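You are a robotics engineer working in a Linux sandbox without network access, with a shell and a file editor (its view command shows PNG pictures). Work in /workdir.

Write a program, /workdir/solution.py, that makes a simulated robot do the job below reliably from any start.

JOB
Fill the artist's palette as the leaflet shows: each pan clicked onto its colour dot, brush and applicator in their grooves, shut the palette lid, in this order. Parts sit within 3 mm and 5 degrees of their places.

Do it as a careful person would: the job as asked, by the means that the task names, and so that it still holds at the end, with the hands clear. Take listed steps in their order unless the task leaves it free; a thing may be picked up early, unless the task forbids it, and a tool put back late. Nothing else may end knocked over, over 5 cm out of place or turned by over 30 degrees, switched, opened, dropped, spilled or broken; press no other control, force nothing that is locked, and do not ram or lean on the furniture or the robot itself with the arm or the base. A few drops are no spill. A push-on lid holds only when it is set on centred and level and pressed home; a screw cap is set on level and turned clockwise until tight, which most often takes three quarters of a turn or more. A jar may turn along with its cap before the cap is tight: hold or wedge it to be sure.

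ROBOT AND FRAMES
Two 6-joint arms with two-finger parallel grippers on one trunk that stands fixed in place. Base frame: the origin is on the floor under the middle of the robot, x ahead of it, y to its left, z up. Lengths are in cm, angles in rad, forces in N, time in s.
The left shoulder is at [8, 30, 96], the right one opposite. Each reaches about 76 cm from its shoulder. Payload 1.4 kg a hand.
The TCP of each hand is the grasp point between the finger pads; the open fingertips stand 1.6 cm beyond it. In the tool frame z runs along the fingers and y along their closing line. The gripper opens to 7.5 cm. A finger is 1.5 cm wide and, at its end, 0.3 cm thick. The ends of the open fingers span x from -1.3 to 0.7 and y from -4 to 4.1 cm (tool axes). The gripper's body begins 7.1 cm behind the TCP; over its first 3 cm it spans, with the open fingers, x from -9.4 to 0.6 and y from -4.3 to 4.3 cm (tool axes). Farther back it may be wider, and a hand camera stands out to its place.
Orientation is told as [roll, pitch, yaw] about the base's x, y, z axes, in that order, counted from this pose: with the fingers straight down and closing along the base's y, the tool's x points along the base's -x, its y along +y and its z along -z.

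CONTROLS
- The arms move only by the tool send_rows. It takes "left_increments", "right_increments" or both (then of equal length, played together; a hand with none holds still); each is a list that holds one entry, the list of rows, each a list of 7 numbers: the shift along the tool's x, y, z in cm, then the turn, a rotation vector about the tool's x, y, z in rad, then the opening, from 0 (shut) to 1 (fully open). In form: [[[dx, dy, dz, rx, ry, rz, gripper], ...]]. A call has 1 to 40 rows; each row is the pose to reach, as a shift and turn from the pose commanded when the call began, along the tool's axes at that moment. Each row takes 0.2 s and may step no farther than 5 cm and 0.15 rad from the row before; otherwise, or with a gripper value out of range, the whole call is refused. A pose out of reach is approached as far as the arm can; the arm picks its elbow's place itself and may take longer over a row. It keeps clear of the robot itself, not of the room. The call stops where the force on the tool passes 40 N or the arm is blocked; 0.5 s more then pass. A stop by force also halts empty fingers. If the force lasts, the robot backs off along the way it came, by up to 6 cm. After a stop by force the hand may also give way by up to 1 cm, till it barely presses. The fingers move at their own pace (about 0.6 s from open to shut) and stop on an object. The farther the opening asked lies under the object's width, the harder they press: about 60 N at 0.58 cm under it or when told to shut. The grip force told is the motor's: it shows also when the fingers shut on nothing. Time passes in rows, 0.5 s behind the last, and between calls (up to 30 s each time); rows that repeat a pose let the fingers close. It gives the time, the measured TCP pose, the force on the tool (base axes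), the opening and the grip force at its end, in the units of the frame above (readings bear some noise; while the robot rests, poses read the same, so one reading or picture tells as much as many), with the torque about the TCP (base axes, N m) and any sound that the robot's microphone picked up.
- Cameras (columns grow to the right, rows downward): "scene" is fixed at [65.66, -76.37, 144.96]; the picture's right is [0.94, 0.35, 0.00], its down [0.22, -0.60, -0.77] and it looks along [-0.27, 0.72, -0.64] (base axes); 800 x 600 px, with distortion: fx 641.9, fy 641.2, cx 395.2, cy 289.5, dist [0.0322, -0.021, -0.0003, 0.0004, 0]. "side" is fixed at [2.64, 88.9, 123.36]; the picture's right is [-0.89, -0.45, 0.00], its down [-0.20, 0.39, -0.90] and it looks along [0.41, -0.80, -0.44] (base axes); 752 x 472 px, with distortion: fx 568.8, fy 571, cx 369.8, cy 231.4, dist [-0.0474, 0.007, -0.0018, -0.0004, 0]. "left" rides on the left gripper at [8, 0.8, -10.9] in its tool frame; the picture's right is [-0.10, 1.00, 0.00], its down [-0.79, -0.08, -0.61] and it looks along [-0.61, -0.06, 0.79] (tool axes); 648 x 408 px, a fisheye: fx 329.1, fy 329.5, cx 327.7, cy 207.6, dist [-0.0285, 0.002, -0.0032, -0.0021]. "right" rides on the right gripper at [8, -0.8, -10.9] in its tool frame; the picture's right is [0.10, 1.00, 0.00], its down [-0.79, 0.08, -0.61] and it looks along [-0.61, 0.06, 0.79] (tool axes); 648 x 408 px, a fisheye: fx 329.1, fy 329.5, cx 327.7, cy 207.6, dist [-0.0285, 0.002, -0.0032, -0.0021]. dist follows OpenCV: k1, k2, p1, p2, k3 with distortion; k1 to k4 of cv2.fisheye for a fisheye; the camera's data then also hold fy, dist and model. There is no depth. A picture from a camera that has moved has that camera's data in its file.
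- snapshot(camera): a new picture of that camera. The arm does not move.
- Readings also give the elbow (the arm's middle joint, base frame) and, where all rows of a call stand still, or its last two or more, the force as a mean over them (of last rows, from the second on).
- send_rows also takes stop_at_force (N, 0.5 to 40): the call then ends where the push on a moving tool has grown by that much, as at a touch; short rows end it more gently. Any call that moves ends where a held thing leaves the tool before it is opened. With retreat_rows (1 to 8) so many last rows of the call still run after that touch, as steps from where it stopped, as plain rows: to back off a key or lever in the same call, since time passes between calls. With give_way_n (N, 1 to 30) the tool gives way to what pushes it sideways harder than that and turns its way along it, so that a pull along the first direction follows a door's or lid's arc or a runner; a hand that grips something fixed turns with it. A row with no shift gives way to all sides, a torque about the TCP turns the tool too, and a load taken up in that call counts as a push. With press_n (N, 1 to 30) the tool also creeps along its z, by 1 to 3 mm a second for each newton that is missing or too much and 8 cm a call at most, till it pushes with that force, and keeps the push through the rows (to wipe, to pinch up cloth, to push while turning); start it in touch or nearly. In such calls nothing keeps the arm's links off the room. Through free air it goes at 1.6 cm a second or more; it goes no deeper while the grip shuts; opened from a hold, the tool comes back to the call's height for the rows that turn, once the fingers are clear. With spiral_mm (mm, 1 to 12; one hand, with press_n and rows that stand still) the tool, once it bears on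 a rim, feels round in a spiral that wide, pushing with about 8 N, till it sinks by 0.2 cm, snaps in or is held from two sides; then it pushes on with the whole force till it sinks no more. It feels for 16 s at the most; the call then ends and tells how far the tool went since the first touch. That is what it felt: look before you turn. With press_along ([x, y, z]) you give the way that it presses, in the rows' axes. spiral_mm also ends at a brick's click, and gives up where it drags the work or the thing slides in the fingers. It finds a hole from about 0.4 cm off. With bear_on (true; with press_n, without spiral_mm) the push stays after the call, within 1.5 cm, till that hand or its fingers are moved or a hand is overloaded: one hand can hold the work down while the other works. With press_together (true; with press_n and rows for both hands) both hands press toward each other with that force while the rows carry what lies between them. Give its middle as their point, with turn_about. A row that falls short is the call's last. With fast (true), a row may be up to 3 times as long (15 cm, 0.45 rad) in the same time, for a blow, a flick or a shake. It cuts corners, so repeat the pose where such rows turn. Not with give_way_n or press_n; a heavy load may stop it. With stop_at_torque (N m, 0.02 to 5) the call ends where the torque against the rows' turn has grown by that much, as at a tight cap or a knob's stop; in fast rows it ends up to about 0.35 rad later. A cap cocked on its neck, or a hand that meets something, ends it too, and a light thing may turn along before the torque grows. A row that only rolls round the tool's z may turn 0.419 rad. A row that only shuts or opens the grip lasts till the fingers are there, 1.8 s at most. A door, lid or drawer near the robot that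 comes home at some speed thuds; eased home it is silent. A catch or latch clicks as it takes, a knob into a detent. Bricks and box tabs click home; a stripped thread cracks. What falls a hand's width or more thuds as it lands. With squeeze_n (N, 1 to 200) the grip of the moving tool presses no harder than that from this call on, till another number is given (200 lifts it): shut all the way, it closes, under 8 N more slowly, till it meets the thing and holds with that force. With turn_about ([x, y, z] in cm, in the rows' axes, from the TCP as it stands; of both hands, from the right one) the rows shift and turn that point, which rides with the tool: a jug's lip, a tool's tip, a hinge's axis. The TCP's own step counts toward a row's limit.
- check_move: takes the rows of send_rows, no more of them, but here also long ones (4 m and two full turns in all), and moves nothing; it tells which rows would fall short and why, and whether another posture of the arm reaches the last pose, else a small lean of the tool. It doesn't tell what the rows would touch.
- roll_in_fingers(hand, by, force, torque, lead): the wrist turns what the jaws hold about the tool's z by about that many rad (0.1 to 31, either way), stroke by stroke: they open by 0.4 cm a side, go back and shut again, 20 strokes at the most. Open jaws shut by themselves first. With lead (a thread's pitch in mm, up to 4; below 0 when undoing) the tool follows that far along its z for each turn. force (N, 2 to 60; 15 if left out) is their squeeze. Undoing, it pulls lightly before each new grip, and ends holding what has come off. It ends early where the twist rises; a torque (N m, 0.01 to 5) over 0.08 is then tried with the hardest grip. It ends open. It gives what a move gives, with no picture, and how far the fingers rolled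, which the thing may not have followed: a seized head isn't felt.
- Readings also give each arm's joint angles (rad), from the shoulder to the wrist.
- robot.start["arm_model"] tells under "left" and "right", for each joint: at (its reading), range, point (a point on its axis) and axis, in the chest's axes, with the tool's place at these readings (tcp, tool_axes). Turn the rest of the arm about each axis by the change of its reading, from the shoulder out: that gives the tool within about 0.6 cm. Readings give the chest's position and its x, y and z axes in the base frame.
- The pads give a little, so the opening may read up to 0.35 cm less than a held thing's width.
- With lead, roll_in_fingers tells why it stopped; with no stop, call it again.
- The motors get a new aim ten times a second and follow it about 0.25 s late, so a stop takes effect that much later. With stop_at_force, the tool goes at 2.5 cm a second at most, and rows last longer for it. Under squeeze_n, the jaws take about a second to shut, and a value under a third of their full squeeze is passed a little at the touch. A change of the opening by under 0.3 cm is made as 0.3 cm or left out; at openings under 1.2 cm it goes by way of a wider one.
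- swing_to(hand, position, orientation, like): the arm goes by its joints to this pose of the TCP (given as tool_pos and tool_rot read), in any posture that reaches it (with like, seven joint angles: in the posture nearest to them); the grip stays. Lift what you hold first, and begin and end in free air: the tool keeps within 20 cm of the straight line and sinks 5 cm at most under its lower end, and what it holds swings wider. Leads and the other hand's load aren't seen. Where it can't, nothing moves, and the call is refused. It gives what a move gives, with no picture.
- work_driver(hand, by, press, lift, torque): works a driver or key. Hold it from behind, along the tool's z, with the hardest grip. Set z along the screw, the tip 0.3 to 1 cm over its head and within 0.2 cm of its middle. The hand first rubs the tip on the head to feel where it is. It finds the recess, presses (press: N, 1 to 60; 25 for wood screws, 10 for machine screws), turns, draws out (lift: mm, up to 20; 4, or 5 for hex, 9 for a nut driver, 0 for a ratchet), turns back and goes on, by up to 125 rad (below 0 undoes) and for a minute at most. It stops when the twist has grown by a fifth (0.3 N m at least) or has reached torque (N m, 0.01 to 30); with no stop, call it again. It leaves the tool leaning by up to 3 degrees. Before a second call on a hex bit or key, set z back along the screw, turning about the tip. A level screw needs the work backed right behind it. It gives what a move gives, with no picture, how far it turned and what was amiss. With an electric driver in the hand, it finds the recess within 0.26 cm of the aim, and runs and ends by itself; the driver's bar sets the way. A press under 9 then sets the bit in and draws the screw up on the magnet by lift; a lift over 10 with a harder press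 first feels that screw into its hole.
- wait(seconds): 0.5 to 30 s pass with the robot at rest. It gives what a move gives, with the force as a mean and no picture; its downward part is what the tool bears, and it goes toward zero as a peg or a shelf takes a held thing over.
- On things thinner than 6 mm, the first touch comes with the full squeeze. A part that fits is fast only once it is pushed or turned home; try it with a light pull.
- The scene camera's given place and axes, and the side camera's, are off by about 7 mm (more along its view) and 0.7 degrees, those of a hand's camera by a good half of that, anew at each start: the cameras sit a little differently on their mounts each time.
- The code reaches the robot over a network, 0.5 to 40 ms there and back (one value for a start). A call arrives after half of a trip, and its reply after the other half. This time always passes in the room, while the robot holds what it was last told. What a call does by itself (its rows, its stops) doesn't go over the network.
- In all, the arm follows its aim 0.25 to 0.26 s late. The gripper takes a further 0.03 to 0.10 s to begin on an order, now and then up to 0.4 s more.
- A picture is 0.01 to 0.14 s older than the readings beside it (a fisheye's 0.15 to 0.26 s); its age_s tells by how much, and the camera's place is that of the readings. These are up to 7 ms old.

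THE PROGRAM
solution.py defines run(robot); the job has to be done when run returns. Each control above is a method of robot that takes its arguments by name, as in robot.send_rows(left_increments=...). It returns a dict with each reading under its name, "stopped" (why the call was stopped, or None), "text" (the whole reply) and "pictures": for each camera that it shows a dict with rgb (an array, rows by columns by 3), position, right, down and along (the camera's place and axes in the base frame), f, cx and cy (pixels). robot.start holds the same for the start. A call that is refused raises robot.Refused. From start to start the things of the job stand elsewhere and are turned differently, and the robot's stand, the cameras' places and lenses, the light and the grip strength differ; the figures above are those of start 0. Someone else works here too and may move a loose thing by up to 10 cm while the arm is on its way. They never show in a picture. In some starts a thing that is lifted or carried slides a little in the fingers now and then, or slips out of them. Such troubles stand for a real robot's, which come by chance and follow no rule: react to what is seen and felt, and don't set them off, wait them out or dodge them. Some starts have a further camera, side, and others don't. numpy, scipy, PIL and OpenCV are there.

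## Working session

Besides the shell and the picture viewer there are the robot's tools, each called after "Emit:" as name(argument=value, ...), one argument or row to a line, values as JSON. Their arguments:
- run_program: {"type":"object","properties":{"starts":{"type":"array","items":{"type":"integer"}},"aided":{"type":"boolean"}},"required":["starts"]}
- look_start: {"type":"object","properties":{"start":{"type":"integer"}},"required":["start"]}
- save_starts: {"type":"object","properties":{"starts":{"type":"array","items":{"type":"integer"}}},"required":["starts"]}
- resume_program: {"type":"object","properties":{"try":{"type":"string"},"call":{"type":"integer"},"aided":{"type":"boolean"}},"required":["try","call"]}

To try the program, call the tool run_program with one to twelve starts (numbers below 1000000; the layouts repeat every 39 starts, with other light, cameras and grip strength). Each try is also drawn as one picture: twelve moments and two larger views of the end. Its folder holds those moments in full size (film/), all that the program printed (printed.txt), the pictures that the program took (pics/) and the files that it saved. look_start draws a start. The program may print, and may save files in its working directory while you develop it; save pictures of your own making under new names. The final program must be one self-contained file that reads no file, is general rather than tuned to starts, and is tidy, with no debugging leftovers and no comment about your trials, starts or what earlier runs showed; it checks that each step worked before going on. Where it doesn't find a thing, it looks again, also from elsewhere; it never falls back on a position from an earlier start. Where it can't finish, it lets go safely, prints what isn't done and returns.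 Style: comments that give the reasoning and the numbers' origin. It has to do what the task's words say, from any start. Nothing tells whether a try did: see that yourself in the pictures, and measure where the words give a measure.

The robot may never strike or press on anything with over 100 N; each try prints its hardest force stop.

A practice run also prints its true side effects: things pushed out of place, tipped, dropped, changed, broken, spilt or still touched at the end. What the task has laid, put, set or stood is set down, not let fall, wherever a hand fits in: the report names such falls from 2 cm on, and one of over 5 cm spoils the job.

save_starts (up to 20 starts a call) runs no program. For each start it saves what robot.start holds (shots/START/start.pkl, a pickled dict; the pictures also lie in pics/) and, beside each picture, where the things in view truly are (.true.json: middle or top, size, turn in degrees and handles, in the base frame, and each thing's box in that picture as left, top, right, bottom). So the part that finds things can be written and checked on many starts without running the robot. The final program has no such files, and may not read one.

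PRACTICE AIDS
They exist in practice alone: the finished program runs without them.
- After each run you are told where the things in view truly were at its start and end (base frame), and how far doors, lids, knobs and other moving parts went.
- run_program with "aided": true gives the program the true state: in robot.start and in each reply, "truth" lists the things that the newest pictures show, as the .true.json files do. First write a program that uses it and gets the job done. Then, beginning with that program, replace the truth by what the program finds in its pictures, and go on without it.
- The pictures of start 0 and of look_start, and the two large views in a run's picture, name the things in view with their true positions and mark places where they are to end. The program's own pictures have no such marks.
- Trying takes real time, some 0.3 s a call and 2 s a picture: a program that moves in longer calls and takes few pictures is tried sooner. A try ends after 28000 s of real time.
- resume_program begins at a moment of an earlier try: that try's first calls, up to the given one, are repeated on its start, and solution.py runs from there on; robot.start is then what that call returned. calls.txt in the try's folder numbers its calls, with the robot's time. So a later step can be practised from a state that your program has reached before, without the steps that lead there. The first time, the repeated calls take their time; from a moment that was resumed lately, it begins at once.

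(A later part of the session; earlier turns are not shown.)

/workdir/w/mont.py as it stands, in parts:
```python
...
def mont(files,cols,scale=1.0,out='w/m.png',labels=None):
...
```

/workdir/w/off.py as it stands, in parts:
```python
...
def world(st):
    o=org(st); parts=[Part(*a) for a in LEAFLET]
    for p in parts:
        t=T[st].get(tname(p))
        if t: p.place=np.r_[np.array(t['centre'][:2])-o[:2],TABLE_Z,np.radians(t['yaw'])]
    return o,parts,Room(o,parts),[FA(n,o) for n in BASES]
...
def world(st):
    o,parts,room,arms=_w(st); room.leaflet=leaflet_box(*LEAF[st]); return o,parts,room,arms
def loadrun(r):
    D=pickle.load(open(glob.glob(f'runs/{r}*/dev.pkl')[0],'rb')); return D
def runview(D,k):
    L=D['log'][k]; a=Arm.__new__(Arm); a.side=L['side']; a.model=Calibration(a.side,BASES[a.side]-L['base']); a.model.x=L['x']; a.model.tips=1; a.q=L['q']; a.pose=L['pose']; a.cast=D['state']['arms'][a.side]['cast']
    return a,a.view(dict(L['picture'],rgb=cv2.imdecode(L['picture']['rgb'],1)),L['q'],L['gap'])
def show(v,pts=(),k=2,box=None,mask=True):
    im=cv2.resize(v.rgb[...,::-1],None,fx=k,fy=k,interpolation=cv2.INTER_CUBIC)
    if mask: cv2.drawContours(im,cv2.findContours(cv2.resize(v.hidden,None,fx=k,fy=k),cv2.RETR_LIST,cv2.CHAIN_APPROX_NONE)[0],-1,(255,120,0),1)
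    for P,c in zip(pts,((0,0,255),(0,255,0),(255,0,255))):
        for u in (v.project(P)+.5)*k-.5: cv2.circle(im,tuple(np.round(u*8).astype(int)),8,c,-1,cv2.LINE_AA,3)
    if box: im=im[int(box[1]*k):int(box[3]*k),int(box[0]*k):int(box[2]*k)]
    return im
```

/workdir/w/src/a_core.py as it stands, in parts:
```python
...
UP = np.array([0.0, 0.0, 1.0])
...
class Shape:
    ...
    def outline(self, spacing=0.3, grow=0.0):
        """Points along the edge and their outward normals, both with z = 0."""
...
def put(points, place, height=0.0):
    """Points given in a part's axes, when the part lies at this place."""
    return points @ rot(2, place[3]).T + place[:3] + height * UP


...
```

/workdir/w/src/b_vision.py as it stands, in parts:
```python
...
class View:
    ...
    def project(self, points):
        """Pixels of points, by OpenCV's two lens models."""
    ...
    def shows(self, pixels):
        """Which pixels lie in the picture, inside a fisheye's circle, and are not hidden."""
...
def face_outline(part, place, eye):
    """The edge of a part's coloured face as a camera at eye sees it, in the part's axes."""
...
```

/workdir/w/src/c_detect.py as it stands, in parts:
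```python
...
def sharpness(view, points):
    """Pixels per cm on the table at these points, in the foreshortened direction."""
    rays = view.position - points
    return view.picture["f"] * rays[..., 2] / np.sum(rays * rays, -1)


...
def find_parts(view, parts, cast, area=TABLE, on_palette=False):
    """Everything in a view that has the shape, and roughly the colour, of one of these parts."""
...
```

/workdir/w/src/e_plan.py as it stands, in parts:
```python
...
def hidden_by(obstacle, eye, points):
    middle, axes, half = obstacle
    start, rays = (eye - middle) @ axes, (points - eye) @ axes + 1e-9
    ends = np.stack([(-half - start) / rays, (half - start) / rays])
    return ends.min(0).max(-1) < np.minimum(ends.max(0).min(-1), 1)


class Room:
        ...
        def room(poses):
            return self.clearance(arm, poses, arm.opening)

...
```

```bash
cd /workdir; grep -v '^~' runs/012_start9/dev.txt | grep -v ' cal ' | cut -c1-230 | sed -n 5,75p; echo; grep -v '^~' runs/012_start15/dev.txt | grep -v ' cal ' | cut -c1-230 | head -24; tail -1 runs/012_start*/dev.txt
```

```text
model left off [-0.06  0.05 -0.82  2.49 -0.72  1.69] base [ 0.69 -0.4  -0.52] lean [ 0.27 -0.86] mount [-0.4   0.72  0.01] [-0.3   0.4  -0.04] sag [0.05 0.09 0.74 1.11]
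   resid tip [0.03 0.04 0.05] rot [0.07 0.13 0.05] tips [ 0.77 -0.82 -0.47 -0.81]
  share 0.10, searching
model right off [-0.26  0.15 -0.31 -2.71 -0.34 -0.62] base [-1.27 -0.01  0.09] lean [-0.04 -0.55] mount [ 0.31  0.02 -0.49] [-0.19 -0.21 -0.2 ] sag [0.03 0.05 0.58 1.68]
   resid tip [0.04 0.03 0.06] rot [0.08 0.12 0.05] tips [-0.15 -0.63 -0.48 -0.69]
leaflet [ 0.64 14.9  -2.59]
search: missing [] unseen 167
parts off: 
cream pan: left pick [-12.     9.9   -0.9   -0.52   0.    -0.  ] to [ 4.2   0.   -0.5  -1.57] drop [ 4.2   0.    0.   -1.05  0.    0.  ] t=84
  spot cream pan [-11.8   9.9  -1.4  -0. ] moved [0.19 0.01 0.   0.  ] [vs truth [ 0.15 -0.05  0.05] tilt 0]
  gripped gap 2.45 miss [-0.08  0.   -0.08]
  align 0 err [ 0.04 -0.02 -0.22 -0.  ] share 0.67 inhand [ 0.05 -0.   -0.02  0.  ] model [-0.04  0.04  0.05  0.  ] [vs truth [-0.09 -0.03 -0.03] tilt 0]
  lowered by [ 0.08 -0.   -0.97] of 1.02 heard  F [-0.8, 0.0, 2.9]
  released: err [0.01 0.04 0.   0.  ] share 0.90 [vs truth [-0.04 -0.01 -0.05] tilt 0]
  push 16 heard ['snap'] at [-0.04  0.05  1.13] moved [-0.03  0.01 -0.08]
beige pan: right pick [  8.96 -31.32  -0.83  -0.26  -0.16  -0.  ] to [ 4.2  -4.2  -0.5  -1.57] drop [ 4.35 -4.24  0.08  2.88 -0.16  0.  ] t=175
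  spot fallback share 1.00 tone [-0.35  0.24  0.26]
  spot beige pan [  9.09 -31.4   -1.41   0.  ] moved [-0.02 -0.04 -0.    0.  ] [vs truth [-0.16 -0.05  0.04] tilt 0]
  gripped gap 2.46 miss [-0.14 -0.   -0.26]
  align 0 err [-0.12  0.07  0.03 -0.  ] share 0.63 inhand [-0.07  0.   -0.04  0.  ] model [ 0.02 -0.03 -0.01 -0.  ] [vs truth [ 0.07 -0.02  0.22] tilt 1]
  align 1 err [ 0.1   0.1   0.17 -0.  ] share 0.70 inhand [ 0.   -0.01 -0.04  0.  ] model [ 0.02 -0.02  0.01 -0.  ] [vs truth [ 0.05 -0.05  0.18] tilt 1]
  align 2 err [-0.02  0.05  0.04 -0.  ] share 0.73 inhand [ 0.03  0.02 -0.05  0.  ] model [ 0.04 -0.03  0.   -0.  ] [vs truth [-0.03 -0.1   0.11] tilt 1]
  lowered by [-0.01  0.03 -0.53] of 0.76 heard  F [2.9, 3.8, 2.6]
  released: err [-0.03  0.02  0.    0.  ] share 0.87 [vs truth [-0.08 -0.03 -0.05] tilt 0]
  push 16 heard ['snap'] at [ 0.26 -0.08  1.36] moved [ 0.    0.   -0.15]
orange pan: right pick [  9.09 -31.4   -0.9    0.26   0.    -0.  ] to [ 4.2  -8.4  -0.5  -1.57] drop [ 4.2  -8.4   0.   -1.05  0.    0.  ] t=287
  spot fallback share 0.43 tone [-0.01  0.    0.  ]
search: missing ['orange pan'] unseen 43
search: missing [] unseen 27
parts off: orange pan [vs truth [  8.71 -34.12   0.05] tilt 0]; black pan [vs truth [  2.6  -43.76   1.2 ] tilt 0]; teal pan [vs truth [-0.42 -0.03  0.05] tilt 0]
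orange pan: right pick [ -9.24 -31.72  -0.87   1.57  -0.05  -0.  ] to [ 4.2  -8.4  -0.5  -1.57] drop [ 4.17 -8.35  0.03 -1.05 -0.05  0.  ] t=308
  spot orange pan [ -9.99 -29.66  -1.4   -0.  ] moved [-0.74  2.02 -0.    0.  ] [vs truth [  7.96 -32.11   0.05] tilt 0]
orange pan: left pick [ -9.94 -29.75  -0.85  -1.05   0.1   -0.  ] to [ 4.2  -8.4  -0.5  -1.57] drop [ 4.27 -8.47  0.05 -0.79  0.1   0.  ] t=218
  spot orange pan [-10.04 -29.63  -1.4   -0.  ] moved [-0.05  0.03  0.    0.  ] [vs truth [  7.91 -32.08   0.05] tilt 0]
  gripped gap 2.65 miss [-0.12  0.   -0.29]
  align 0 err [ 0.16 -0.08  0.03 -0.  ] share 0.17 inhand [0. 0. 0. 0.] model [-0.04  0.03  0.03  0.  ] [vs truth [ 21.99 -10.77   1.72] tilt 0]
  align 1 err [ 0.14 -0.15  0.06 -0.  ] share 0.17 inhand [0. 0. 0. 0.] model [-0.04  0.    0.05 -0.  ] [vs truth [ 22.01 -10.7    1.69] tilt 0]
  align 2 err [-0.19  0.04 -0.09 -0.  ] share 0.23 inhand [0. 0. 0. 0.] model [-0.03  0.07  0.05  0.  ] [vs truth [ 22.34 -10.89   1.84] tilt 0]
  align 3 err [ 0.25  0.01 -0.14 -0.  ] share 0.23 inhand [0. 0. 0. 0.] model [-0.11 -0.01  0.1  -0.  ] [vs truth [ 21.9  -10.86   1.89] tilt 0]
  align 4 err [ 0.27 -0.2  -0.04 -0.  ] share 0.20 inhand [0. 0. 0. 0.] model [-0.16 -0.03  0.09 -0.  ] [vs truth [ 21.88 -10.65   1.79] tilt 0]
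  lowered by [ 0.   -0.05 -0.16] of 0.84 heard  F [0.2, -1.1, 5.8]
  released: err [-0.05 -0.01  0.   -0.  ] share 0.70 [vs truth [ 22.1  -10.86   1.05] tilt 0]
  push 16 heard [''] at [ 0.09 -0.02  1.52] moved [-0.01  0.    0.01]
  push 23 heard [''] at [ 0.09 -0.02  1.52] moved [-0.01 -0.03 -0.04]
  push 30 heard [''] at [ 0.09 -0.02  1.52] moved [ 0.01  0.   -0.03]
SETBACK orange pan: it did not click
orange pan: left pick [ 4.09 -8.21  0.35 -1.31 -0.21  0.  ] to [-19.  -10.   -1.4   0. ] drop [-19.18  -9.9   -0.8   -0.52  -0.21  -0.  ] t=457
  spot fallback share 0.70 tone [-0.48  0.36  0.27]
  spot orange pan [ 4.08 -8.34 -0.25 -1.57] moved [-0.07  0.06  0.    0.  ] [vs truth [ 22.03 -10.79   1.2 ] tilt 0]
  gripped gap 2.63 miss [-0.03 -0.   -0.23]
orange pan: right pick [-19.18 -10.1   -0.8    0.52  -0.21  -0.  ] to [ 4.2  -8.4  -0.5  -1.57] drop [ 4.38 -8.5   0.1   2.62 -0.21  0.  ] t=324
  spot fallback share 0.60 tone [-0.85  0.44  0.36]
  spot orange pan [-18.47 -10.34  -1.4    0.  ] moved [ 0.53 -0.34  0.    0.  ] [vs truth [ -0.52 -12.79   0.05] tilt 0]
SETBACK orange pan: the fingers are 0.0 cm apart, not 2.6
orange pan: right pick [-18.6  -10.42  -0.82   0.52  -0.16  -0.  ] to [ 4.2  -8.4  -0.5  -1.57] drop [ 4.33 -8.48  0.08  2.62 -0.16  0.  ] t=526
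  spot fallback share 0.43 tone [-0.05  0.01 -0.01]
search: missing ['orange pan'] unseen 41
search: missing [] unseen 24
parts off: orange pan [vs truth [-0.35 -0.23  0.05] tilt 0]; brown pan [vs truth [-18.61   8.87   0.05] tilt 0]; black pan [vs truth [ -4.08 -43.68   1.2 ] tilt 0]; teal pan [vs truth [-0.33 -0.2   0.05] tilt 0]
orange pan: left pick [-18.43   2.29  -0.82  -0.52  -0.16  -0.  ] to [ 4.2  -8.4  -0.5  -1.57] drop [ 4.16 -8.25  0.08 -1.31 -0.16  0.  ] t=494
  spot orange pan [-17.97   2.25  -1.41   0.  ] moved [ 0.33  0.03 -0.    0.  ] [vs truth [-0.02 -0.2   0.04] tilt 0]
  gripped gap 2.46 miss [-0.13 -0.   -0.07]
  align 0 err [-0.04  0.15  0.02  0.  ] share 0.87 inhand [ 0.04  0.01 -0.02  0.  ] model [-0.08 -0.    0.03 -0.  ] [vs truth [-0.11 -0.    0.03] tilt 1]
  align 1 err [-0.05  0.08  0.04 -0.  ] share 0.97 inhand [ 0.01 -0.   -0.03  0.  ] model [-0.06 -0.01  0.   -0.  ] [vs truth [-0.1  -0.03 -0.09] tilt 0]
  align 2 err [ 0.05 -0.    0.04  0.  ] share 0.93 inhand [ 0.01  0.   -0.03  0.  ] model [-0.04 -0.01  0.04 -0.  ] [vs truth [-0.1  -0.05 -0.09] tilt 0]
  lowered by [-0.04  0.07 -0.38] of 0.76 heard  F [-2.3, 1.2, 1.8]
  released: err [-0.01  0.01  0.    0.  ] share 0.87 [vs truth [-0.16 -0.04 -0.05] tilt 0]
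  push 16 heard ['snap'] at [-0.01  0.25  1.24] moved [-0.02 -0.08 -0.06]
brown pan: right pick [ -9.11 -31.66  -0.87   0.52   0.05  -0.  ] to [  4.2  -12.6   -0.5   -1.57] drop [  4.21 -12.55   0.03   1.31   0.05   0.  ] t=543
  spot fallback share 0.27 tone [-0.07 -0.   -0.  ]
search: missing [] unseen 41

palette score 0.81
origin [54.9  8.9 75.4]
  share 0.16, searching
  share 0.30, searching
model left off [ 0.4   0.61 -0.58 -0.51  1.52 -2.56] base [-0.35  0.21 -0.07] lean [ 0.11 -1.11] mount [ 0.6  -0.07 -0.76] [-0.25 -0.08 -0.19] sag [0.03 0.08 0.41 1.1 ]
   resid tip [0.03 0.04 0.04] rot [0.07 0.07 0.05] tips [-0.1  -0.83 -0.7  -0.74]
  share 0.08, searching
  share 0.17, searching
model right off [ 0.08  0.45  0.36 -0.12  0.13  1.13] base [ 0.09 -0.25 -0.09] lean [ 0.13 -1.27] mount [-0.63  0.    0.74] [-0.03 -0.24 -0.13] sag [0.04 0.02 0.42 1.07]
   resid tip [0.02 0.02 0.04] rot [0.08 0.06 0.08] tips [ 0.27 -0.28 -0.99 -0.35]
leaflet [ 0.72 14.9  -0.18]
search: missing ['red pan', 'black pan', 'brush'] unseen 245
search: missing ['red pan', 'black pan', 'brush'] unseen 191
search: missing ['brush'] unseen 157
search: missing ['brush'] unseen 134
search: missing ['brush'] unseen 123
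search: missing ['brush'] unseen 114
search: missing ['brush'] unseen 106
search: missing ['brush'] unseen 102
search: missing ['brush'] unseen 97
search: missing ['brush'] unseen 93
search: missing ['brush'] unseen 90
search: missing ['brush'] unseen 87
search: missing [] unseen 85tail: option used in invalid context -- 1
```

```bash
cd /workdir; grep -v '^~' runs/012_start15/dev.txt | grep -v ' cal ' | cut -c1-200 | sed -n 25,36p; tail -n1 runs/012_start15/dev.txt;  tail -n1 runs/012_start9/dev.txt; cat > w/v2.py <<'E'
from off import *
D=loadrun('012_start15'); o,parts,room,arms=world(15); print(len(D['log']))
ims=[];lab=[]
br=parts[15]
for k in range(len(D['log'])):
    a,v=runview(D,k); P=put(br.kind.body.outline(1)[0],br.place,.6)
    if v.shows(v.project(P)).mean()>.8 and sharpness(v,br.place[:3])>3 and not hidden_by(room.leaflet,v.position,br.place[None,:3]+UP)[0]:
        u=v.project(br.place[:3]); f=find_parts(v,[br],a.cast); ims.append(cv2.getRectSubPix(show(v,[put(face_outline(br,br.place,v.position)[0],br.place)],1.5),(260,260),tuple(map(float,u*1.5)))); lab.append(f'{k} {sharpness(v,br.place[:3]):.0f} {len(f)}')
a,v=runview(D,len(D['log'])-1); ims.append(show(v,k=.64)[:,80:340])
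mont(ims[-12:],6,labels=(lab+['last'])[-12:])
E
python w/v2.py
```

```text
parts off: 
cream pan: left pick [-18.62  22.77  -0.77   0.26  -0.26  -0.  ] to [ 4.2   0.   -0.5  -1.57] drop [ 4.38  0.18  0.13 -2.36 -0.26  0.  ] t=293
  spot fallback share 1.00 tone [-0.34  0.11  0.22]
search: missing ['cream pan'] unseen 39
search: missing [] unseen 25
parts off: cream pan [vs truth [ 18.05 -35.25   1.2 ] tilt 0]; beige pan [vs truth [ 1.88 50.1   0.05] tilt 0]
cream pan: right pick [  0.05 -12.26   0.4    0.52   0.31   0.  ] to [-19.    0.   -1.4   0. ] drop [-18.86   0.25  -0.75   1.05   0.31  -0.  ] t=286
  spot cream pan [  0.68 -11.14  -0.25   0.  ] moved [ 0.88  1.26 -0.    0.  ] [vs truth [ 18.93 -33.99   1.2 ] tilt 0]
cream pan: right pick [  0.92 -11.     0.43   0.52   0.37   0.  ] to [-19.    0.   -1.4   0. ] drop [-18.86   0.24  -0.72   1.05   0.37  -0.  ] t=321
  spot cream pan [ -2.72 -10.94  -0.25   0.  ] moved [-3.4  0.2  0.   0. ] [vs truth [ 15.53 -33.79   1.2 ] tilt 0]
cream pan: right pick [ -2.5  -10.81   0.38   0.52   0.26   0.  ] to [-19.    0.   -1.4   0. ] drop [-18.87   0.22  -0.77   1.05   0.26  -0.  ] t=325
  spot cream pan [-9.49 -8.06 -0.25  0.  ] moved [-6.77  2.88 -0.    0.  ] [vs truth [  8.76 -30.91   1.2 ] tilt 0]
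END t=424 real=235 done 0 pictures 50
END t=1281 real=848 done 4 pictures 91
50
```

View /workdir/w/m.png

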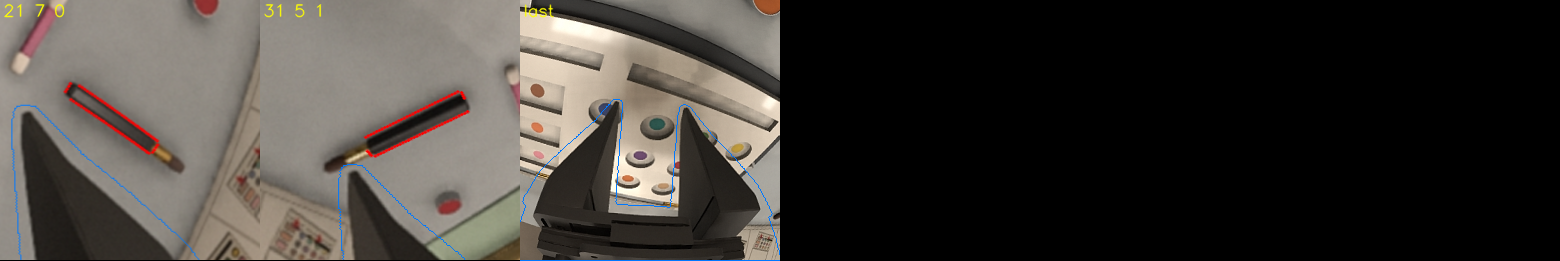

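```bash
cd /workdir; ls; ls w w/src; wc -l w/src/*.py; cat w/src/a_core.py
```

```text
pics
runs
shots
solution.py
start0
w
w:
T.pkl
ba.py
ba0.pkl
build.py
c0.png
c1.png
calA.pkl
calA.py
calB.py
colst.py
dead.py
devlib.py
e1.py
far.py
fing.py
fk0.py
geo.py
gr.py
kin0.py
lay.py
leaf.txt
lid2.py
lid3.py
lidm.py
m.png
m0.png
m1.png
mont.py
off.py
org.py
p1.py
p2.py
p3.py
p4.py
p5.py
p6.py
pal.py
palpos.pkl
rim.py
src
stat.py
stk.py
sub.py
t1.pkl
t1.py
t10.py
t11.py
t2.py
t3.py
t4.py
t5.py
t6.py
t7.py
t8.py
t9.py
v1.py
v2.py
x1.py
x2.py
x3.py
x4.py
x5.py
x6.py
x7.py
x8.py
xlib.py

w/src:
a_core.py
b_vision.py
c_detect.py
d_arm.py
e_plan.py
f_job.py
z_run.py
  229 w/src/a_core.py
  290 w/src/b_vision.py
  194 w/src/c_detect.py
  220 w/src/d_arm.py
  221 w/src/e_plan.py
  359 w/src/f_job.py
   13 w/src/z_run.py
 1526 total
"""Fill the artist's palette as its leaflet shows, then shut the lid.

The wells leave 0.6 mm of room round a pan, while the fingertips lie up to 2 cm
from where the joints say. So each arm is first calibrated against the palette
with its own camera, and every part is then steered over its well in pictures
that show both. A pan snaps audibly only in its own well: that is the check.

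Lengths are in cm, angles in rad. Places are in the palette's frame: the origin
is the middle of the pink well on the top face, x points from the grooves to the
hinge, y to the left, z up. Sizes of the things and of the hand were measured in
the cameras' pictures unless another source is named.
"""
from dataclasses import dataclass

import cv2
import numpy as np
from scipy.optimize import least_squares, linear_sum_assignment
from scipy.spatial.transform import Rotation

UP = np.array([0.0, 0.0, 1.0])


class Setback(Exception):
    """A step did not work; the message says what was seen or felt."""


class Stopped(Setback):
    """The robot ended a move by itself."""


# ------------------------------------------------------------------ the things

TABLE_Z = -1.4
TABLE = (-24.0, 36.0, -65.0, 42.5)      # x from, x to, y from, y to
PLATE = (-10.55, 7.05, -22.3, 2.73)     # the palette's white top face
FIXTURE = (-11.8, 7.5, -23.8, 4.2)      # the dark nest that holds the palette
WELL_DEPTH = 0.5
ON_PALETTE_Z = -0.25                    # a stray part lies on the face, in a well, or askew between
DOT_RADIUS, DOT_Z = 0.62, -0.455
HINGE_X, LID_LENGTH, LID_THICKNESS = 7.3, 17.85, 1.0
LID_OPEN = np.radians(130)              # where the open lid rests on its stop
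LEAFLET_LEAN = np.radians(30)


@dataclass(frozen=True)
class Shape:
    """A footprint: a rectangle, or a disc. Its x runs along the length."""
    length: float
    width: float
    round: bool = False
    shift: float = 0.0                  # of its middle along x

    def distance(self, xy):
        """Signed distance of points, given in the shape's axes, from its edge."""
        x, y = xy[..., 0] - self.shift, xy[..., 1]
        if self.round:
            return np.hypot(x, y) - self.width / 2
        dx, dy = np.abs(x) - self.length / 2, np.abs(y) - self.width / 2
        outside = np.hypot(np.maximum(dx, 0), np.maximum(dy, 0))
        return outside + np.minimum(np.maximum(dx, dy), 0)

    def outline(self, spacing=0.3, grow=0.0):
        """Points along the edge and their outward normals, both with z = 0."""
        a, b = self.length / 2 + grow, self.width / 2 + grow
        if self.round:
            t = np.linspace(0, 2 * np.pi, max(8, int(2 * np.pi * b / spacing)), endpoint=False)
            normals = np.stack([np.cos(t), np.sin(t), 0 * t], 1)
            return normals * b, normals
        points, normals = [], []
        for (nx, ny), out, half in (((1, 0), a, b), ((-1, 0), a, b), ((0, 1), b, a), ((0, -1), b, a)):
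            count = max(3, int(2 * half / spacing))
            for t in np.linspace(-half, half, count + 2)[1:-1]:
                points.append((self.shift + nx * out - ny * t, ny * out + nx * t, 0))
                normals.append((nx, ny, 0))
        return np.array(points, float), np.array(normals, float)


@dataclass(frozen=True)
class Kind:
    body: Shape
    height: float
    face: Shape                         # the evenly coloured area that is tracked
    well: Shape
    pan: bool                           # has a metal rim, a colour dot and a snap


EYE_SHADOW = Kind(Shape(2.6, 2.6, True), 1.1, Shape(2.4, 2.4, True), Shape(2.72, 2.72, True), True)
BLUSHER = Kind(Shape(4.8, 2.7), 1.1, Shape(4.6, 2.5), Shape(4.92, 2.82), True)
BRUSH = Kind(Shape(13.0, 1.2), 1.2, Shape(8.7, 1.2, shift=-2.15), Shape(13.3, 1.36), False)
APPLICATOR = Kind(Shape(7.0, 1.1), 0.95, Shape(4.0, 0.9), Shape(7.3, 1.26), False)

# The leaflet's order, each with its well's middle and its colour as red, green
# and blue over those of the grey table, which cancels light and colour cast.
LEAFLET = [
    ("cream pan", EYE_SHADOW, (4.2, 0.0), (1.35, 1.23, 1.06)),
    ("beige pan", EYE_SHADOW, (4.2, -4.2), (1.18, 0.93, 0.71)),
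    ("orange pan", EYE_SHADOW, (4.2, -8.4), (1.16, 0.64, 0.35)),
    ("brown pan", EYE_SHADOW, (4.2, -12.6), (0.61, 0.43, 0.35)),
    ("pink pan", EYE_SHADOW, (0.0, 0.0), (1.31, 0.87, 0.97)),
    ("red pan", EYE_SHADOW, (0.0, -4.2), (0.97, 0.35, 0.37)),
    ("purple pan", EYE_SHADOW, (0.0, -8.4), (0.65, 0.44, 0.72)),
    ("black pan", EYE_SHADOW, (0.0, -12.6), (0.33, 0.32, 0.31)),
    ("yellow pan", EYE_SHADOW, (-4.2, 0.0), (1.31, 1.09, 0.42)),
    ("green pan", EYE_SHADOW, (-4.2, -4.2), (0.52, 0.72, 0.40)),
    ("teal pan", EYE_SHADOW, (-4.2, -8.4), (0.34, 0.78, 0.76)),
    ("blue pan", EYE_SHADOW, (-4.2, -12.6), (0.38, 0.48, 0.84)),
    ("pink blusher", BLUSHER, (4.2, -18.5), (1.39, 0.91, 0.97)),
    ("orange blusher", BLUSHER, (0.0, -18.5), (1.28, 0.78, 0.55)),
    ("brown blusher", BLUSHER, (-4.2, -18.5), (0.92, 0.59, 0.43)),
    ("brush", BRUSH, (-8.19, -5.3), (0.32, 0.30, 0.30)),
    ("applicator", APPLICATOR, (-8.19, -17.5), (1.02, 0.52, 0.68)),
]
HOME_YAW = -np.pi / 2                   # long parts lie along y, the brush's head to the right
FERRULE, BRUSH_HEAD = 3.35, 5.4         # along the brush from its middle


class Part:
    """One thing of the job. A place is x, y, the z of its underside, and yaw."""

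    def __init__(self, name, kind, well, colour):
        self.name, self.kind, self.colour = name, kind, np.array(colour)
        self.home = np.array([*well, -WELL_DEPTH, HOME_YAW])
        self.place = None               # where it was last seen
        self.done = False


# -------------------------------------------------------------------- geometry

def rot(axis, angle):
    """Rotation matrices about x (0), y (1) or z (2), for any array of angles."""
    angle = np.asarray(angle, float)
    i, j = (axis + 1) % 3, (axis + 2) % 3
    m = np.zeros(angle.shape + (3, 3))
    m[..., axis, axis] = 1
    m[..., i, i] = m[..., j, j] = np.cos(angle)
    m[..., j, i], m[..., i, j] = np.sin(angle), -np.sin(angle)
    return m


def turn_matrix(vector):
    return Rotation.from_rotvec(vector).as_matrix()


def turn_vector(matrix):
    return Rotation.from_matrix(matrix).as_rotvec()


def unit(v):
    return v / (np.linalg.norm(v, axis=-1, keepdims=True) + 1e-12)


def wrap(angle, period=2 * np.pi):
    return (angle + period / 2) % period - period / 2


def put(points, place, height=0.0):
    """Points given in a part's axes, when the part lies at this place."""
    return points @ rot(2, place[3]).T + place[:3] + height * UP


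def distance_to(shape, place, points):
    """Signed distance, seen from above, of points from a footprint at a place."""
    return shape.distance((points[..., :2] - place[:2]) @ rot(2, place[3])[:2, :2])


def within(area, points, grow=0.0):
    x, y = points[..., 0], points[..., 1]
    return (x > area[0] - grow) & (x < area[1] + grow) & (y > area[2] - grow) & (y < area[3] + grow)


# The links, from robot.start["arm_model"]: a base joint about z, three joints
# that pitch in one plane, then a joint across the hand and the roll about it.
BASES = {"left": np.array([6.0, 30.0, 96.0]), "right": np.array([6.0, -30.0, 96.0])}
SHOULDER, UPPER_ARM, FOREARM, FOREARM_BEND, WRIST_LINK = 2.0, 26.4, 25.22, 0.24, 7.4
WRIST = np.array([-4.4, 0.0, -16.63])   # where the last two axes cross, in tool axes
# The elbow's own stop is nearer to straight, but the arm trails its command
# by centimetres once that joint is under 0.55 rad.
JOINT_LOW = np.array([-2.5, -1.5, 0.55, -1.536, -1.536, -2.059])
JOINT_HIGH = np.array([2.5, 2.05, 3.05, 1.536, 1.536, 2.059])
FINGERS_DOWN = np.diag([-1.0, 1.0, -1.0])


def link_pitches(q):
    """Angles from the vertical of the upper arm, the forearm and the wrist link."""
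    return q[..., 1], q[..., 1] + q[..., 2] - FOREARM_BEND, q[..., 1] + q[..., 2] + q[..., 3]


def forward(q):
    """The TCP's place from the arm's base, and the tool's axes, for joint angles."""
    a, b, c = link_pitches(q)
    out = SHOULDER + UPPER_ARM * np.sin(a) + FOREARM * np.sin(b) + WRIST_LINK * np.sin(c)
    up = UPPER_ARM * np.cos(a) + FOREARM * np.cos(b) + WRIST_LINK * np.cos(c)
    axes = rot(2, q[..., 0]) @ rot(1, c) @ rot(0, q[..., 4]) @ rot(2, q[..., 5])
    wrist = np.stack([out * np.cos(q[..., 0]), out * np.sin(q[..., 0]), up], -1)
    return wrist - axes @ WRIST, axes


def inverse(tcp, axes):
    """Joint angles, elbow up. Beyond reach the elbow comes out under its limit."""
    wrist = tcp + axes @ WRIST
    heading = np.arctan2(wrist[..., 1], wrist[..., 0])
    m = rot(2, -heading) @ axes
    pitch = np.arctan2(m[..., 0, 2], m[..., 2, 2]) % (2 * np.pi)
    across = -np.arcsin(np.clip(m[..., 1, 2], -1, 1))
    roll = np.arctan2(m[..., 1, 0], m[..., 1, 1])
    out = np.hypot(wrist[..., 0], wrist[..., 1]) - SHOULDER - WRIST_LINK * np.sin(pitch)
    up = wrist[..., 2] - WRIST_LINK * np.cos(pitch)
    cosine = (out ** 2 + up ** 2 - UPPER_ARM ** 2 - FOREARM ** 2) / (2 * UPPER_ARM * FOREARM)
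    bend = np.arccos(np.clip(cosine, -1, 1))
    shoulder = np.arctan2(out, up) - np.arctan2(FOREARM * np.sin(bend), UPPER_ARM + FOREARM * np.cos(bend))
    elbow = bend + FOREARM_BEND
    return np.stack([heading, shoulder, elbow, pitch - shoulder - elbow, across, roll], -1)


# A finger's cross sections from the tip back: z, x of its slanted edge, thickness.
# Its straight edge, on the camera's side, lies at x = 0.65 and ends in a corner at x = 0.5.
TIP_CORNER = 0.5
FINGER = np.array([(1.6, -0.5, 0.3), (-1.2, -3.6, 1.0), (-2.9, -5.5, 1.8), (-5.0, -9.6, 2.7), (-6.5, -9.6, 2.9)])
RAIL = np.array([(x, y, z) for x in (-9.4, 0.6) for y in (-4.8, 4.8) for z in (-6.5, -9.0)])


def finger_pieces(opening):
    """Corners of convex pieces that make up the two fingers, in tool axes."""
    rings = [[(0.65, 0, z), (0.65, thick, z), (x, 0.3, z), (x, 0, z)] for z, x, thick in FINGER]
    rings[0][:2] = [(TIP_CORNER, 0, 1.6), (TIP_CORNER, 0.3, 1.6)]
    pieces = np.array([a + b for a, b in zip(rings, rings[1:])]) + [0, opening / 2, 0]
    return np.concatenate([pieces, pieces * [1, -1, 1]])
```

```bash
cd /workdir; cat w/src/b_vision.py
```

```text
# ---------------------------------------------------------------------- vision

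class View:
    """A picture with the place and axes (right, down, along) of its camera."""

    def __init__(self, picture, position, axes, hidden=None):
        self.picture, self.position, self.axes = picture, position, axes
        self.rgb = picture["rgb"]
        self.hidden = np.zeros(self.rgb.shape[:2], np.uint8) if hidden is None else hidden

    def moved(self, step):
        """The view after a shift step[:3] and a turn step[3:] of its camera."""
        return View(self.picture, self.position + step[:3], turn_matrix(step[3:]) @ self.axes, self.hidden)

    def project(self, points):
        """Pixels of points, by OpenCV's two lens models."""
        x, y, z = np.moveaxis((points - self.position) @ self.axes, -1, 0)
        k = self.picture["dist"]
        if self.picture["model"] == "fisheye":
            r = np.hypot(x, y) + 1e-9
            t = np.arctan2(r, z)
            t2 = np.minimum(t * t, 1.5)
            scale = t * (1 + t2 * (k[0] + t2 * (k[1] + t2 * (k[2] + t2 * k[3])))) / r
            a, b = x * scale, y * scale
        else:
            x, y = x / np.maximum(z, 1e-3), y / np.maximum(z, 1e-3)
            r2 = np.minimum(x * x + y * y, 1.0)
            scale = 1 + r2 * (k[0] + r2 * (k[1] + r2 * k[4]))
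            a = x * scale + 2 * k[2] * x * y + k[3] * (r2 + 2 * x * x)
            b = y * scale + 2 * k[3] * x * y + k[2] * (r2 + 2 * y * y)
        p = self.picture
        return np.stack([p["f"] * a + p["cx"], p["fy"] * b + p["cy"]], -1)

    def shows(self, pixels):
        """Which pixels lie in the picture, inside a fisheye's circle, and are not hidden."""
        height, width = self.hidden.shape
        u, v = pixels[..., 0], pixels[..., 1]
        good = (u > 4) & (u < width - 5) & (v > 4) & (v < height - 5)
        if self.picture["model"] == "fisheye":
            good &= np.hypot(u - self.picture["cx"], v - self.picture["cy"]) < 0.94 * self.picture["f"]
        rows, columns = np.clip(v, 0, height - 1).astype(int), np.clip(u, 0, width - 1).astype(int)
        return good & (self.hidden[rows, columns] == 0)

    def colours(self, pixels):
        return sample(self.rgb.astype(np.float32), pixels)

    def hide(self, corners, margin=4):
        """Mark the convex body with these corners, and a margin in pixels, as hidden."""
        between = (corners[:, None] + corners[None]).reshape(-1, 3) / 2    # a fisheye bends edges
        hull = cv2.convexHull(np.round(self.project(between)).astype(np.int32))
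        cv2.fillConvexPoly(self.hidden, hull, 1)
        if margin:
            cv2.polylines(self.hidden, [hull], True, 1, 2 * margin)


def sample(image, pixels):
    """An image's values at an array of (column, row) positions, interpolated."""
    maps = pixels.reshape(-1, pixels.shape[-2], 2).astype(np.float32)
    values = cv2.remap(image, maps, None, cv2.INTER_LINEAR, borderMode=cv2.BORDER_REPLICATE)
    return values.reshape(pixels.shape[:-1] + image.shape[2:])


def grid(area, z, step):
    """Points over an area at a height: rows run along x, columns along y."""
    x, y = np.meshgrid(np.arange(area[0], area[1], step), np.arange(area[2], area[3], step), indexing="ij")
    return np.stack([x, y, np.full_like(x, z)], -1)


def find_edges(view, points, normals, contrasts, reach):
    """Search across a model's edges, reach pixels either way, for the picture's.

    contrasts are the directions in RGB in which the colour changes outward.
    Gives the edges' normals in the picture, the edge pixels, and which were found.
    """
    pixels = view.project(points)
    along = unit(view.project(points + 0.01 * np.cross(UP, normals)) - pixels)
    across = along[:, ::-1] * [1, -1]
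    across *= np.sign(np.sum(across * (view.project(points + 0.01 * normals) - pixels), 1))[:, None]
    steps = np.arange(-reach - 1.5, reach + 1.6, 0.5)
    lines = pixels[:, None] + steps[:, None] * across[:, None]
    # Four lines side by side take the grain out.
    colours = view.colours(lines[:, None] + np.arange(-1.5, 2)[:, None, None] * along[:, None, None]).mean(1)
    profile = np.einsum("nsc,nc->ns", colours, contrasts)
    rise = profile[:, 4:] - profile[:, :-4]
    steps = steps[2:-2]
    best = 1 + np.argmax(rise[:, 1:-1] * (1 - 0.3 * (steps[1:-1] / reach) ** 2), 1)
    before, peak, after = (rise[np.arange(len(best)), best + i] for i in (-1, 0, 1))
    offset = steps[best] + 0.25 * np.clip((after - before) / np.maximum(2 * peak - before - after, 1e-6), -1, 1)
    edges = pixels + offset[:, None] * across
    # A rise of 4 grey levels is about three times what is left of the grain.
    return across, edges, (peak > 4) & (peak >= np.maximum(before, after)) & view.shows(edges)


def fit_edges(view, predict, edges_of, spread, reaches):
    """Move a model onto the picture's edges, by robust Gauss-Newton steps.

    predict(x) gives the view and the points for parameters x, edges_of(x) the
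    normals and contrasts, spread the parameters' prior standard deviations.
    Gives x, the picture's information matrix and gradient, and which edges fit.
    """
    x = np.zeros(len(spread))
    for reach in reaches:
        now, points = predict(x)
        across, edges, found = find_edges(now, points, *edges_of(x), reach)

        def misses(trial):
            seen_from, moved_points = predict(trial)
            return np.sum(across * (edges - seen_from.project(moved_points)), 1)

        slope = np.stack([(misses(x) - misses(x + 1e-4 * e)) / 1e-4 for e in np.eye(len(x))], 1)
        for scale in (0.8, 0.4, 0.25, 0.25):
            miss = misses(x)
            # Neighbouring edge points err together, so each counts as good to 0.6 px only.
            weight = found / (1 + (miss / (scale * reach)) ** 2) ** 2 / 0.6 ** 2
            information, gradient = slope.T @ (weight[:, None] * slope), slope.T @ (weight * miss)
            step = np.linalg.solve(information + np.diag(spread ** -2.0), gradient - x / spread ** 2)
            x = x + step
    return x, information, gradient - information @ step, found & (np.abs(misses(x)) < 0.9)


BRIGHTER = unit(np.ones(3))
WHITE = np.array([1.41, 1.36, 1.29])    # the palette's colour over the table's


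def face_contrast(part, cast):
    """The colour change from a part's face to its grey rim, or to the table.

    Rims may be lit or shaded, so it is the loss of hue that marks the edge;
    only black things are told by brightness.
    """
    hue = part.colour - part.colour.mean()
    return BRIGHTER if np.linalg.norm(hue) < 0.08 else -unit(hue) / cast


def face_outline(part, place, eye):
    """The edge of a part's coloured face as a camera at eye sees it, in the part's axes."""
    points, normals = part.kind.face.outline(0.25)
    points = points + part.kind.height * UP
    if not part.kind.pan:
        # A stick's sides have its colour too: where one shows, the edge is its foot.
        sideways = np.abs(normals[:, 1]) > 0.5 if part.kind is APPLICATOR else normals[:, 0] < 0.5
        facing = np.sum((eye - put(points, place)) * (normals @ rot(2, place[3]).T), 1) > 0
        points[sideways & facing, 2] = 0.05
    return points, normals


def palette_edges(view, parts, cast):
    """The palette's edges that this view shows: rims, dots, seated pans and the plate."""
    sets = []

    def add(points, normals, place, contrast, keep=slice(None)):
        points, normals = put(points, place)[keep], (normals @ rot(2, place[3]).T)[keep]
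        sets.append((points, normals, np.tile(contrast, (len(points), 1))))

    def crossing(points, z):
        """Where the lines of sight to these points pass height z."""
        rays = view.position - points
        return points + rays * np.maximum((z - points[:, 2:]) / rays[:, 2:], 0)

    for part in parts:
        if not part.done:
            points, normals = part.kind.well.outline(0.4)
            add(points + WELL_DEPTH * UP, normals, part.home, BRIGHTER)
        if part.kind.pan and part.done:
            points, normals = part.kind.face.outline(0.4)
            add(points + part.kind.height * UP, normals, part.home, face_contrast(part, cast))
        elif part.kind.pan:
            points, normals = Shape(2 * DOT_RADIUS, 2 * DOT_RADIUS, True).outline(0.25)
            points = points + (WELL_DEPTH + DOT_Z) * UP
            in_sight = distance_to(part.kind.well, part.home, crossing(put(points, part.home), 0)) < -0.15
            add(points, normals, part.home, unit(0.9 * WHITE - part.colour), in_sight)
    # The plate's edge is sharp only where the camera looks out over it, not onto its white side.
    middle = np.array([np.mean(PLATE[:2]), np.mean(PLATE[2:]), 0, 0])
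    points, normals = Shape(PLATE[1] - PLATE[0], PLATE[3] - PLATE[2]).outline(0.8)
    outward = np.sum((put(points, middle) - view.position) * normals, 1) > 1
    add(points, normals, middle, -BRIGHTER, outward & (normals[:, 0] < 0.5))

    points, normals, contrasts = (np.concatenate(a) for a in zip(*sets))
    keep = view.shows(view.project(points)) & (unit(view.position - points)[:, 2] > 0.3)
    for part in parts:
        if part.done:
            top = part.kind.height - WELL_DEPTH
            for z in (top / 2, top):
                keep &= (points[:, 2] > 0) | (distance_to(part.kind.body, part.home, crossing(points, z)) > 0.15)
    return points[keep], normals[keep], contrasts[keep]


def fit_palette(view, parts, cast, spread, reaches):
    """Correct a view's camera by the palette's edges.

    Gives the corrected view, the correction that the picture alone asks for with
    its covariance, and the share of the expected edges that were found in place.
    """
    points, normals, contrasts = palette_edges(view, parts, cast)
    if len(points) < 40:
        return view, None, None, 0.0
    x, information, gradient, good = fit_edges(
        view, lambda x: (view.moved(x), points), lambda x: (normals, contrasts), np.repeat(spread, 3), reaches)
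    covariance = np.linalg.inv(information + np.diag(np.repeat([3.0, 0.2], 3) ** -2.0))
    return view.moved(x), x + covariance @ gradient, covariance, good.mean()


def palette_template(parts, step, filled=False):
    points = grid(FIXTURE, 0.0, step / 5)
    image = np.where(within(PLATE, points)[..., None], WHITE, 0.45)
    for part in parts:
        image[distance_to(part.kind.well, part.home, points) < 0] = 0.75 * WHITE
        if part.done or filled:
            image[distance_to(part.kind.face, part.home, points) < 0] = part.colour
        elif part.kind.pan:
            image[np.linalg.norm(points[..., :2] - part.home[:2], axis=-1) < DOT_RADIUS] = part.colour
    return cv2.resize(image.astype(np.float32), None, fx=0.2, fy=0.2, interpolation=cv2.INTER_AREA)


def search_palette(view, parts, reach, heights, yaws):
    """Find the palette by its whole pattern, up to reach from where it is expected.

    Gives the view shifted and turned to match, and the correlation reached.
    """
    step = 0.25
    template = palette_template(parts, step)
    area = np.add(FIXTURE, [-reach, reach, -reach, reach])
    best, best_score = view, -1.0
    for height in heights:
        for yaw in yaws:
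            turned = view.moved(np.r_[rot(2, yaw) @ view.position - view.position + height * UP, yaw * UP])
            pixels = turned.project(grid(area, -0.1, step))
            image = turned.colours(pixels)
            image[~turned.shows(pixels)] = np.median(image)
            scores = cv2.matchTemplate(image, template, cv2.TM_CCOEFF_NORMED)
            if scores.max() > best_score:
                shift = (np.array(np.unravel_index(scores.argmax(), scores.shape)) - 0.4) * step - reach
                best, best_score = turned.moved(np.r_[-shift, 0, 0, 0, 0]), scores.max()
    return best, best_score


def locate_leaflet(views, parts):
    """The x of the leaflet's foot and the y of its right edge, or None.

    Its last panel shows the filled palette at 0.37 of its size, with the pink well
    5.8 cm up the board and 9.4 cm from the edge. Only at the board's true distance
    do all views put that drawing in the same place.
    """
    scale, step, reach = 0.37, 0.5, 36
    template = palette_template(parts, step, filled=True)[4:-4, 5:-5]
    drawing = grid(np.add(FIXTURE, [0, 0, -reach, reach]), 0, step) * scale + [5.8, 6, 0]
    board = drawing[..., ::-1] @ rot(1, LEAFLET_LEAN).T
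    found = []
    for foot in np.arange(11, 19, 0.3):
        pixels = [view.project(board + [foot, 0, TABLE_Z]) for view in views]
        shown = np.array([view.shows(p) for view, p in zip(views, pixels)], np.float32)[..., None]
        images = np.array([view.colours(p) for view, p in zip(views, pixels)])
        images -= [cv2.GaussianBlur(image, (0, 0), 8) for image in images]
        scores = cv2.matchTemplate((images * shown).sum(0) / (shown.sum(0) + 0.5), template, cv2.TM_CCOEFF_NORMED)
        column = np.unravel_index(scores.argmax(), scores.shape)[1]
        found.append((scores.max(), foot, 6 - 9.4 + scale * ((column - 4.6) * step - reach)))
    dev(f"leaflet {np.array(max(found))}")  #dev
    return max(found)[1:] if max(found)[0] > 0.4 else None


def locate_fingertips(views, opening):
    """Pixels of the two fingertips, from views (in tool axes) with the same opening.

    The fingers are dark in every picture while the background changes, so the
    brighter pictures, pixel by pixel, leave their clean silhouette.
    """
    silhouette = np.percentile([v.rgb.mean(-1) for v in views], 75, axis=0).astype(np.float32)
    fine = dict(views[0].picture, rgb=np.zeros(np.multiply(silhouette.shape, 4)))
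    fine.update({key: 4 * fine[key] + centre for key, centre in (("f", 0), ("fy", 0), ("cx", 1.5), ("cy", 1.5))})
    drawn = View(fine, views[0].position, views[0].axes)
    for piece in finger_pieces(opening):
        drawn.hide(piece, 0)
    model = cv2.resize(1 - drawn.hidden.astype(np.float32), None, fx=0.25, fy=0.25, interpolation=cv2.INTER_AREA)
    found = []
    for expected in views[0].project(fingertips(opening)):
        u, v = np.round(expected).astype(int)
        reach = 45                      # pixels; the mount's error of some 5 mm makes about 15
        scores = cv2.matchTemplate(silhouette[v - 10 - reach:v + 20 + reach, u - 20 - reach:u + 20 + reach],
                                   model[v - 10:v + 20, u - 20:u + 20], cv2.TM_CCOEFF_NORMED)
        scores = cv2.resize(scores, None, fx=8, fy=8, interpolation=cv2.INTER_CUBIC)
        if scores.max() < 0.8:
            return None
        found.append(expected + (np.array(np.unravel_index(scores.argmax(), scores.shape)[::-1]) - 3.5) / 8 - reach)
    return np.array(found)


def fingertips(opening):
    return np.array([[TIP_CORNER, -opening / 2, 1.6], [TIP_CORNER, opening / 2, 1.6]])
```

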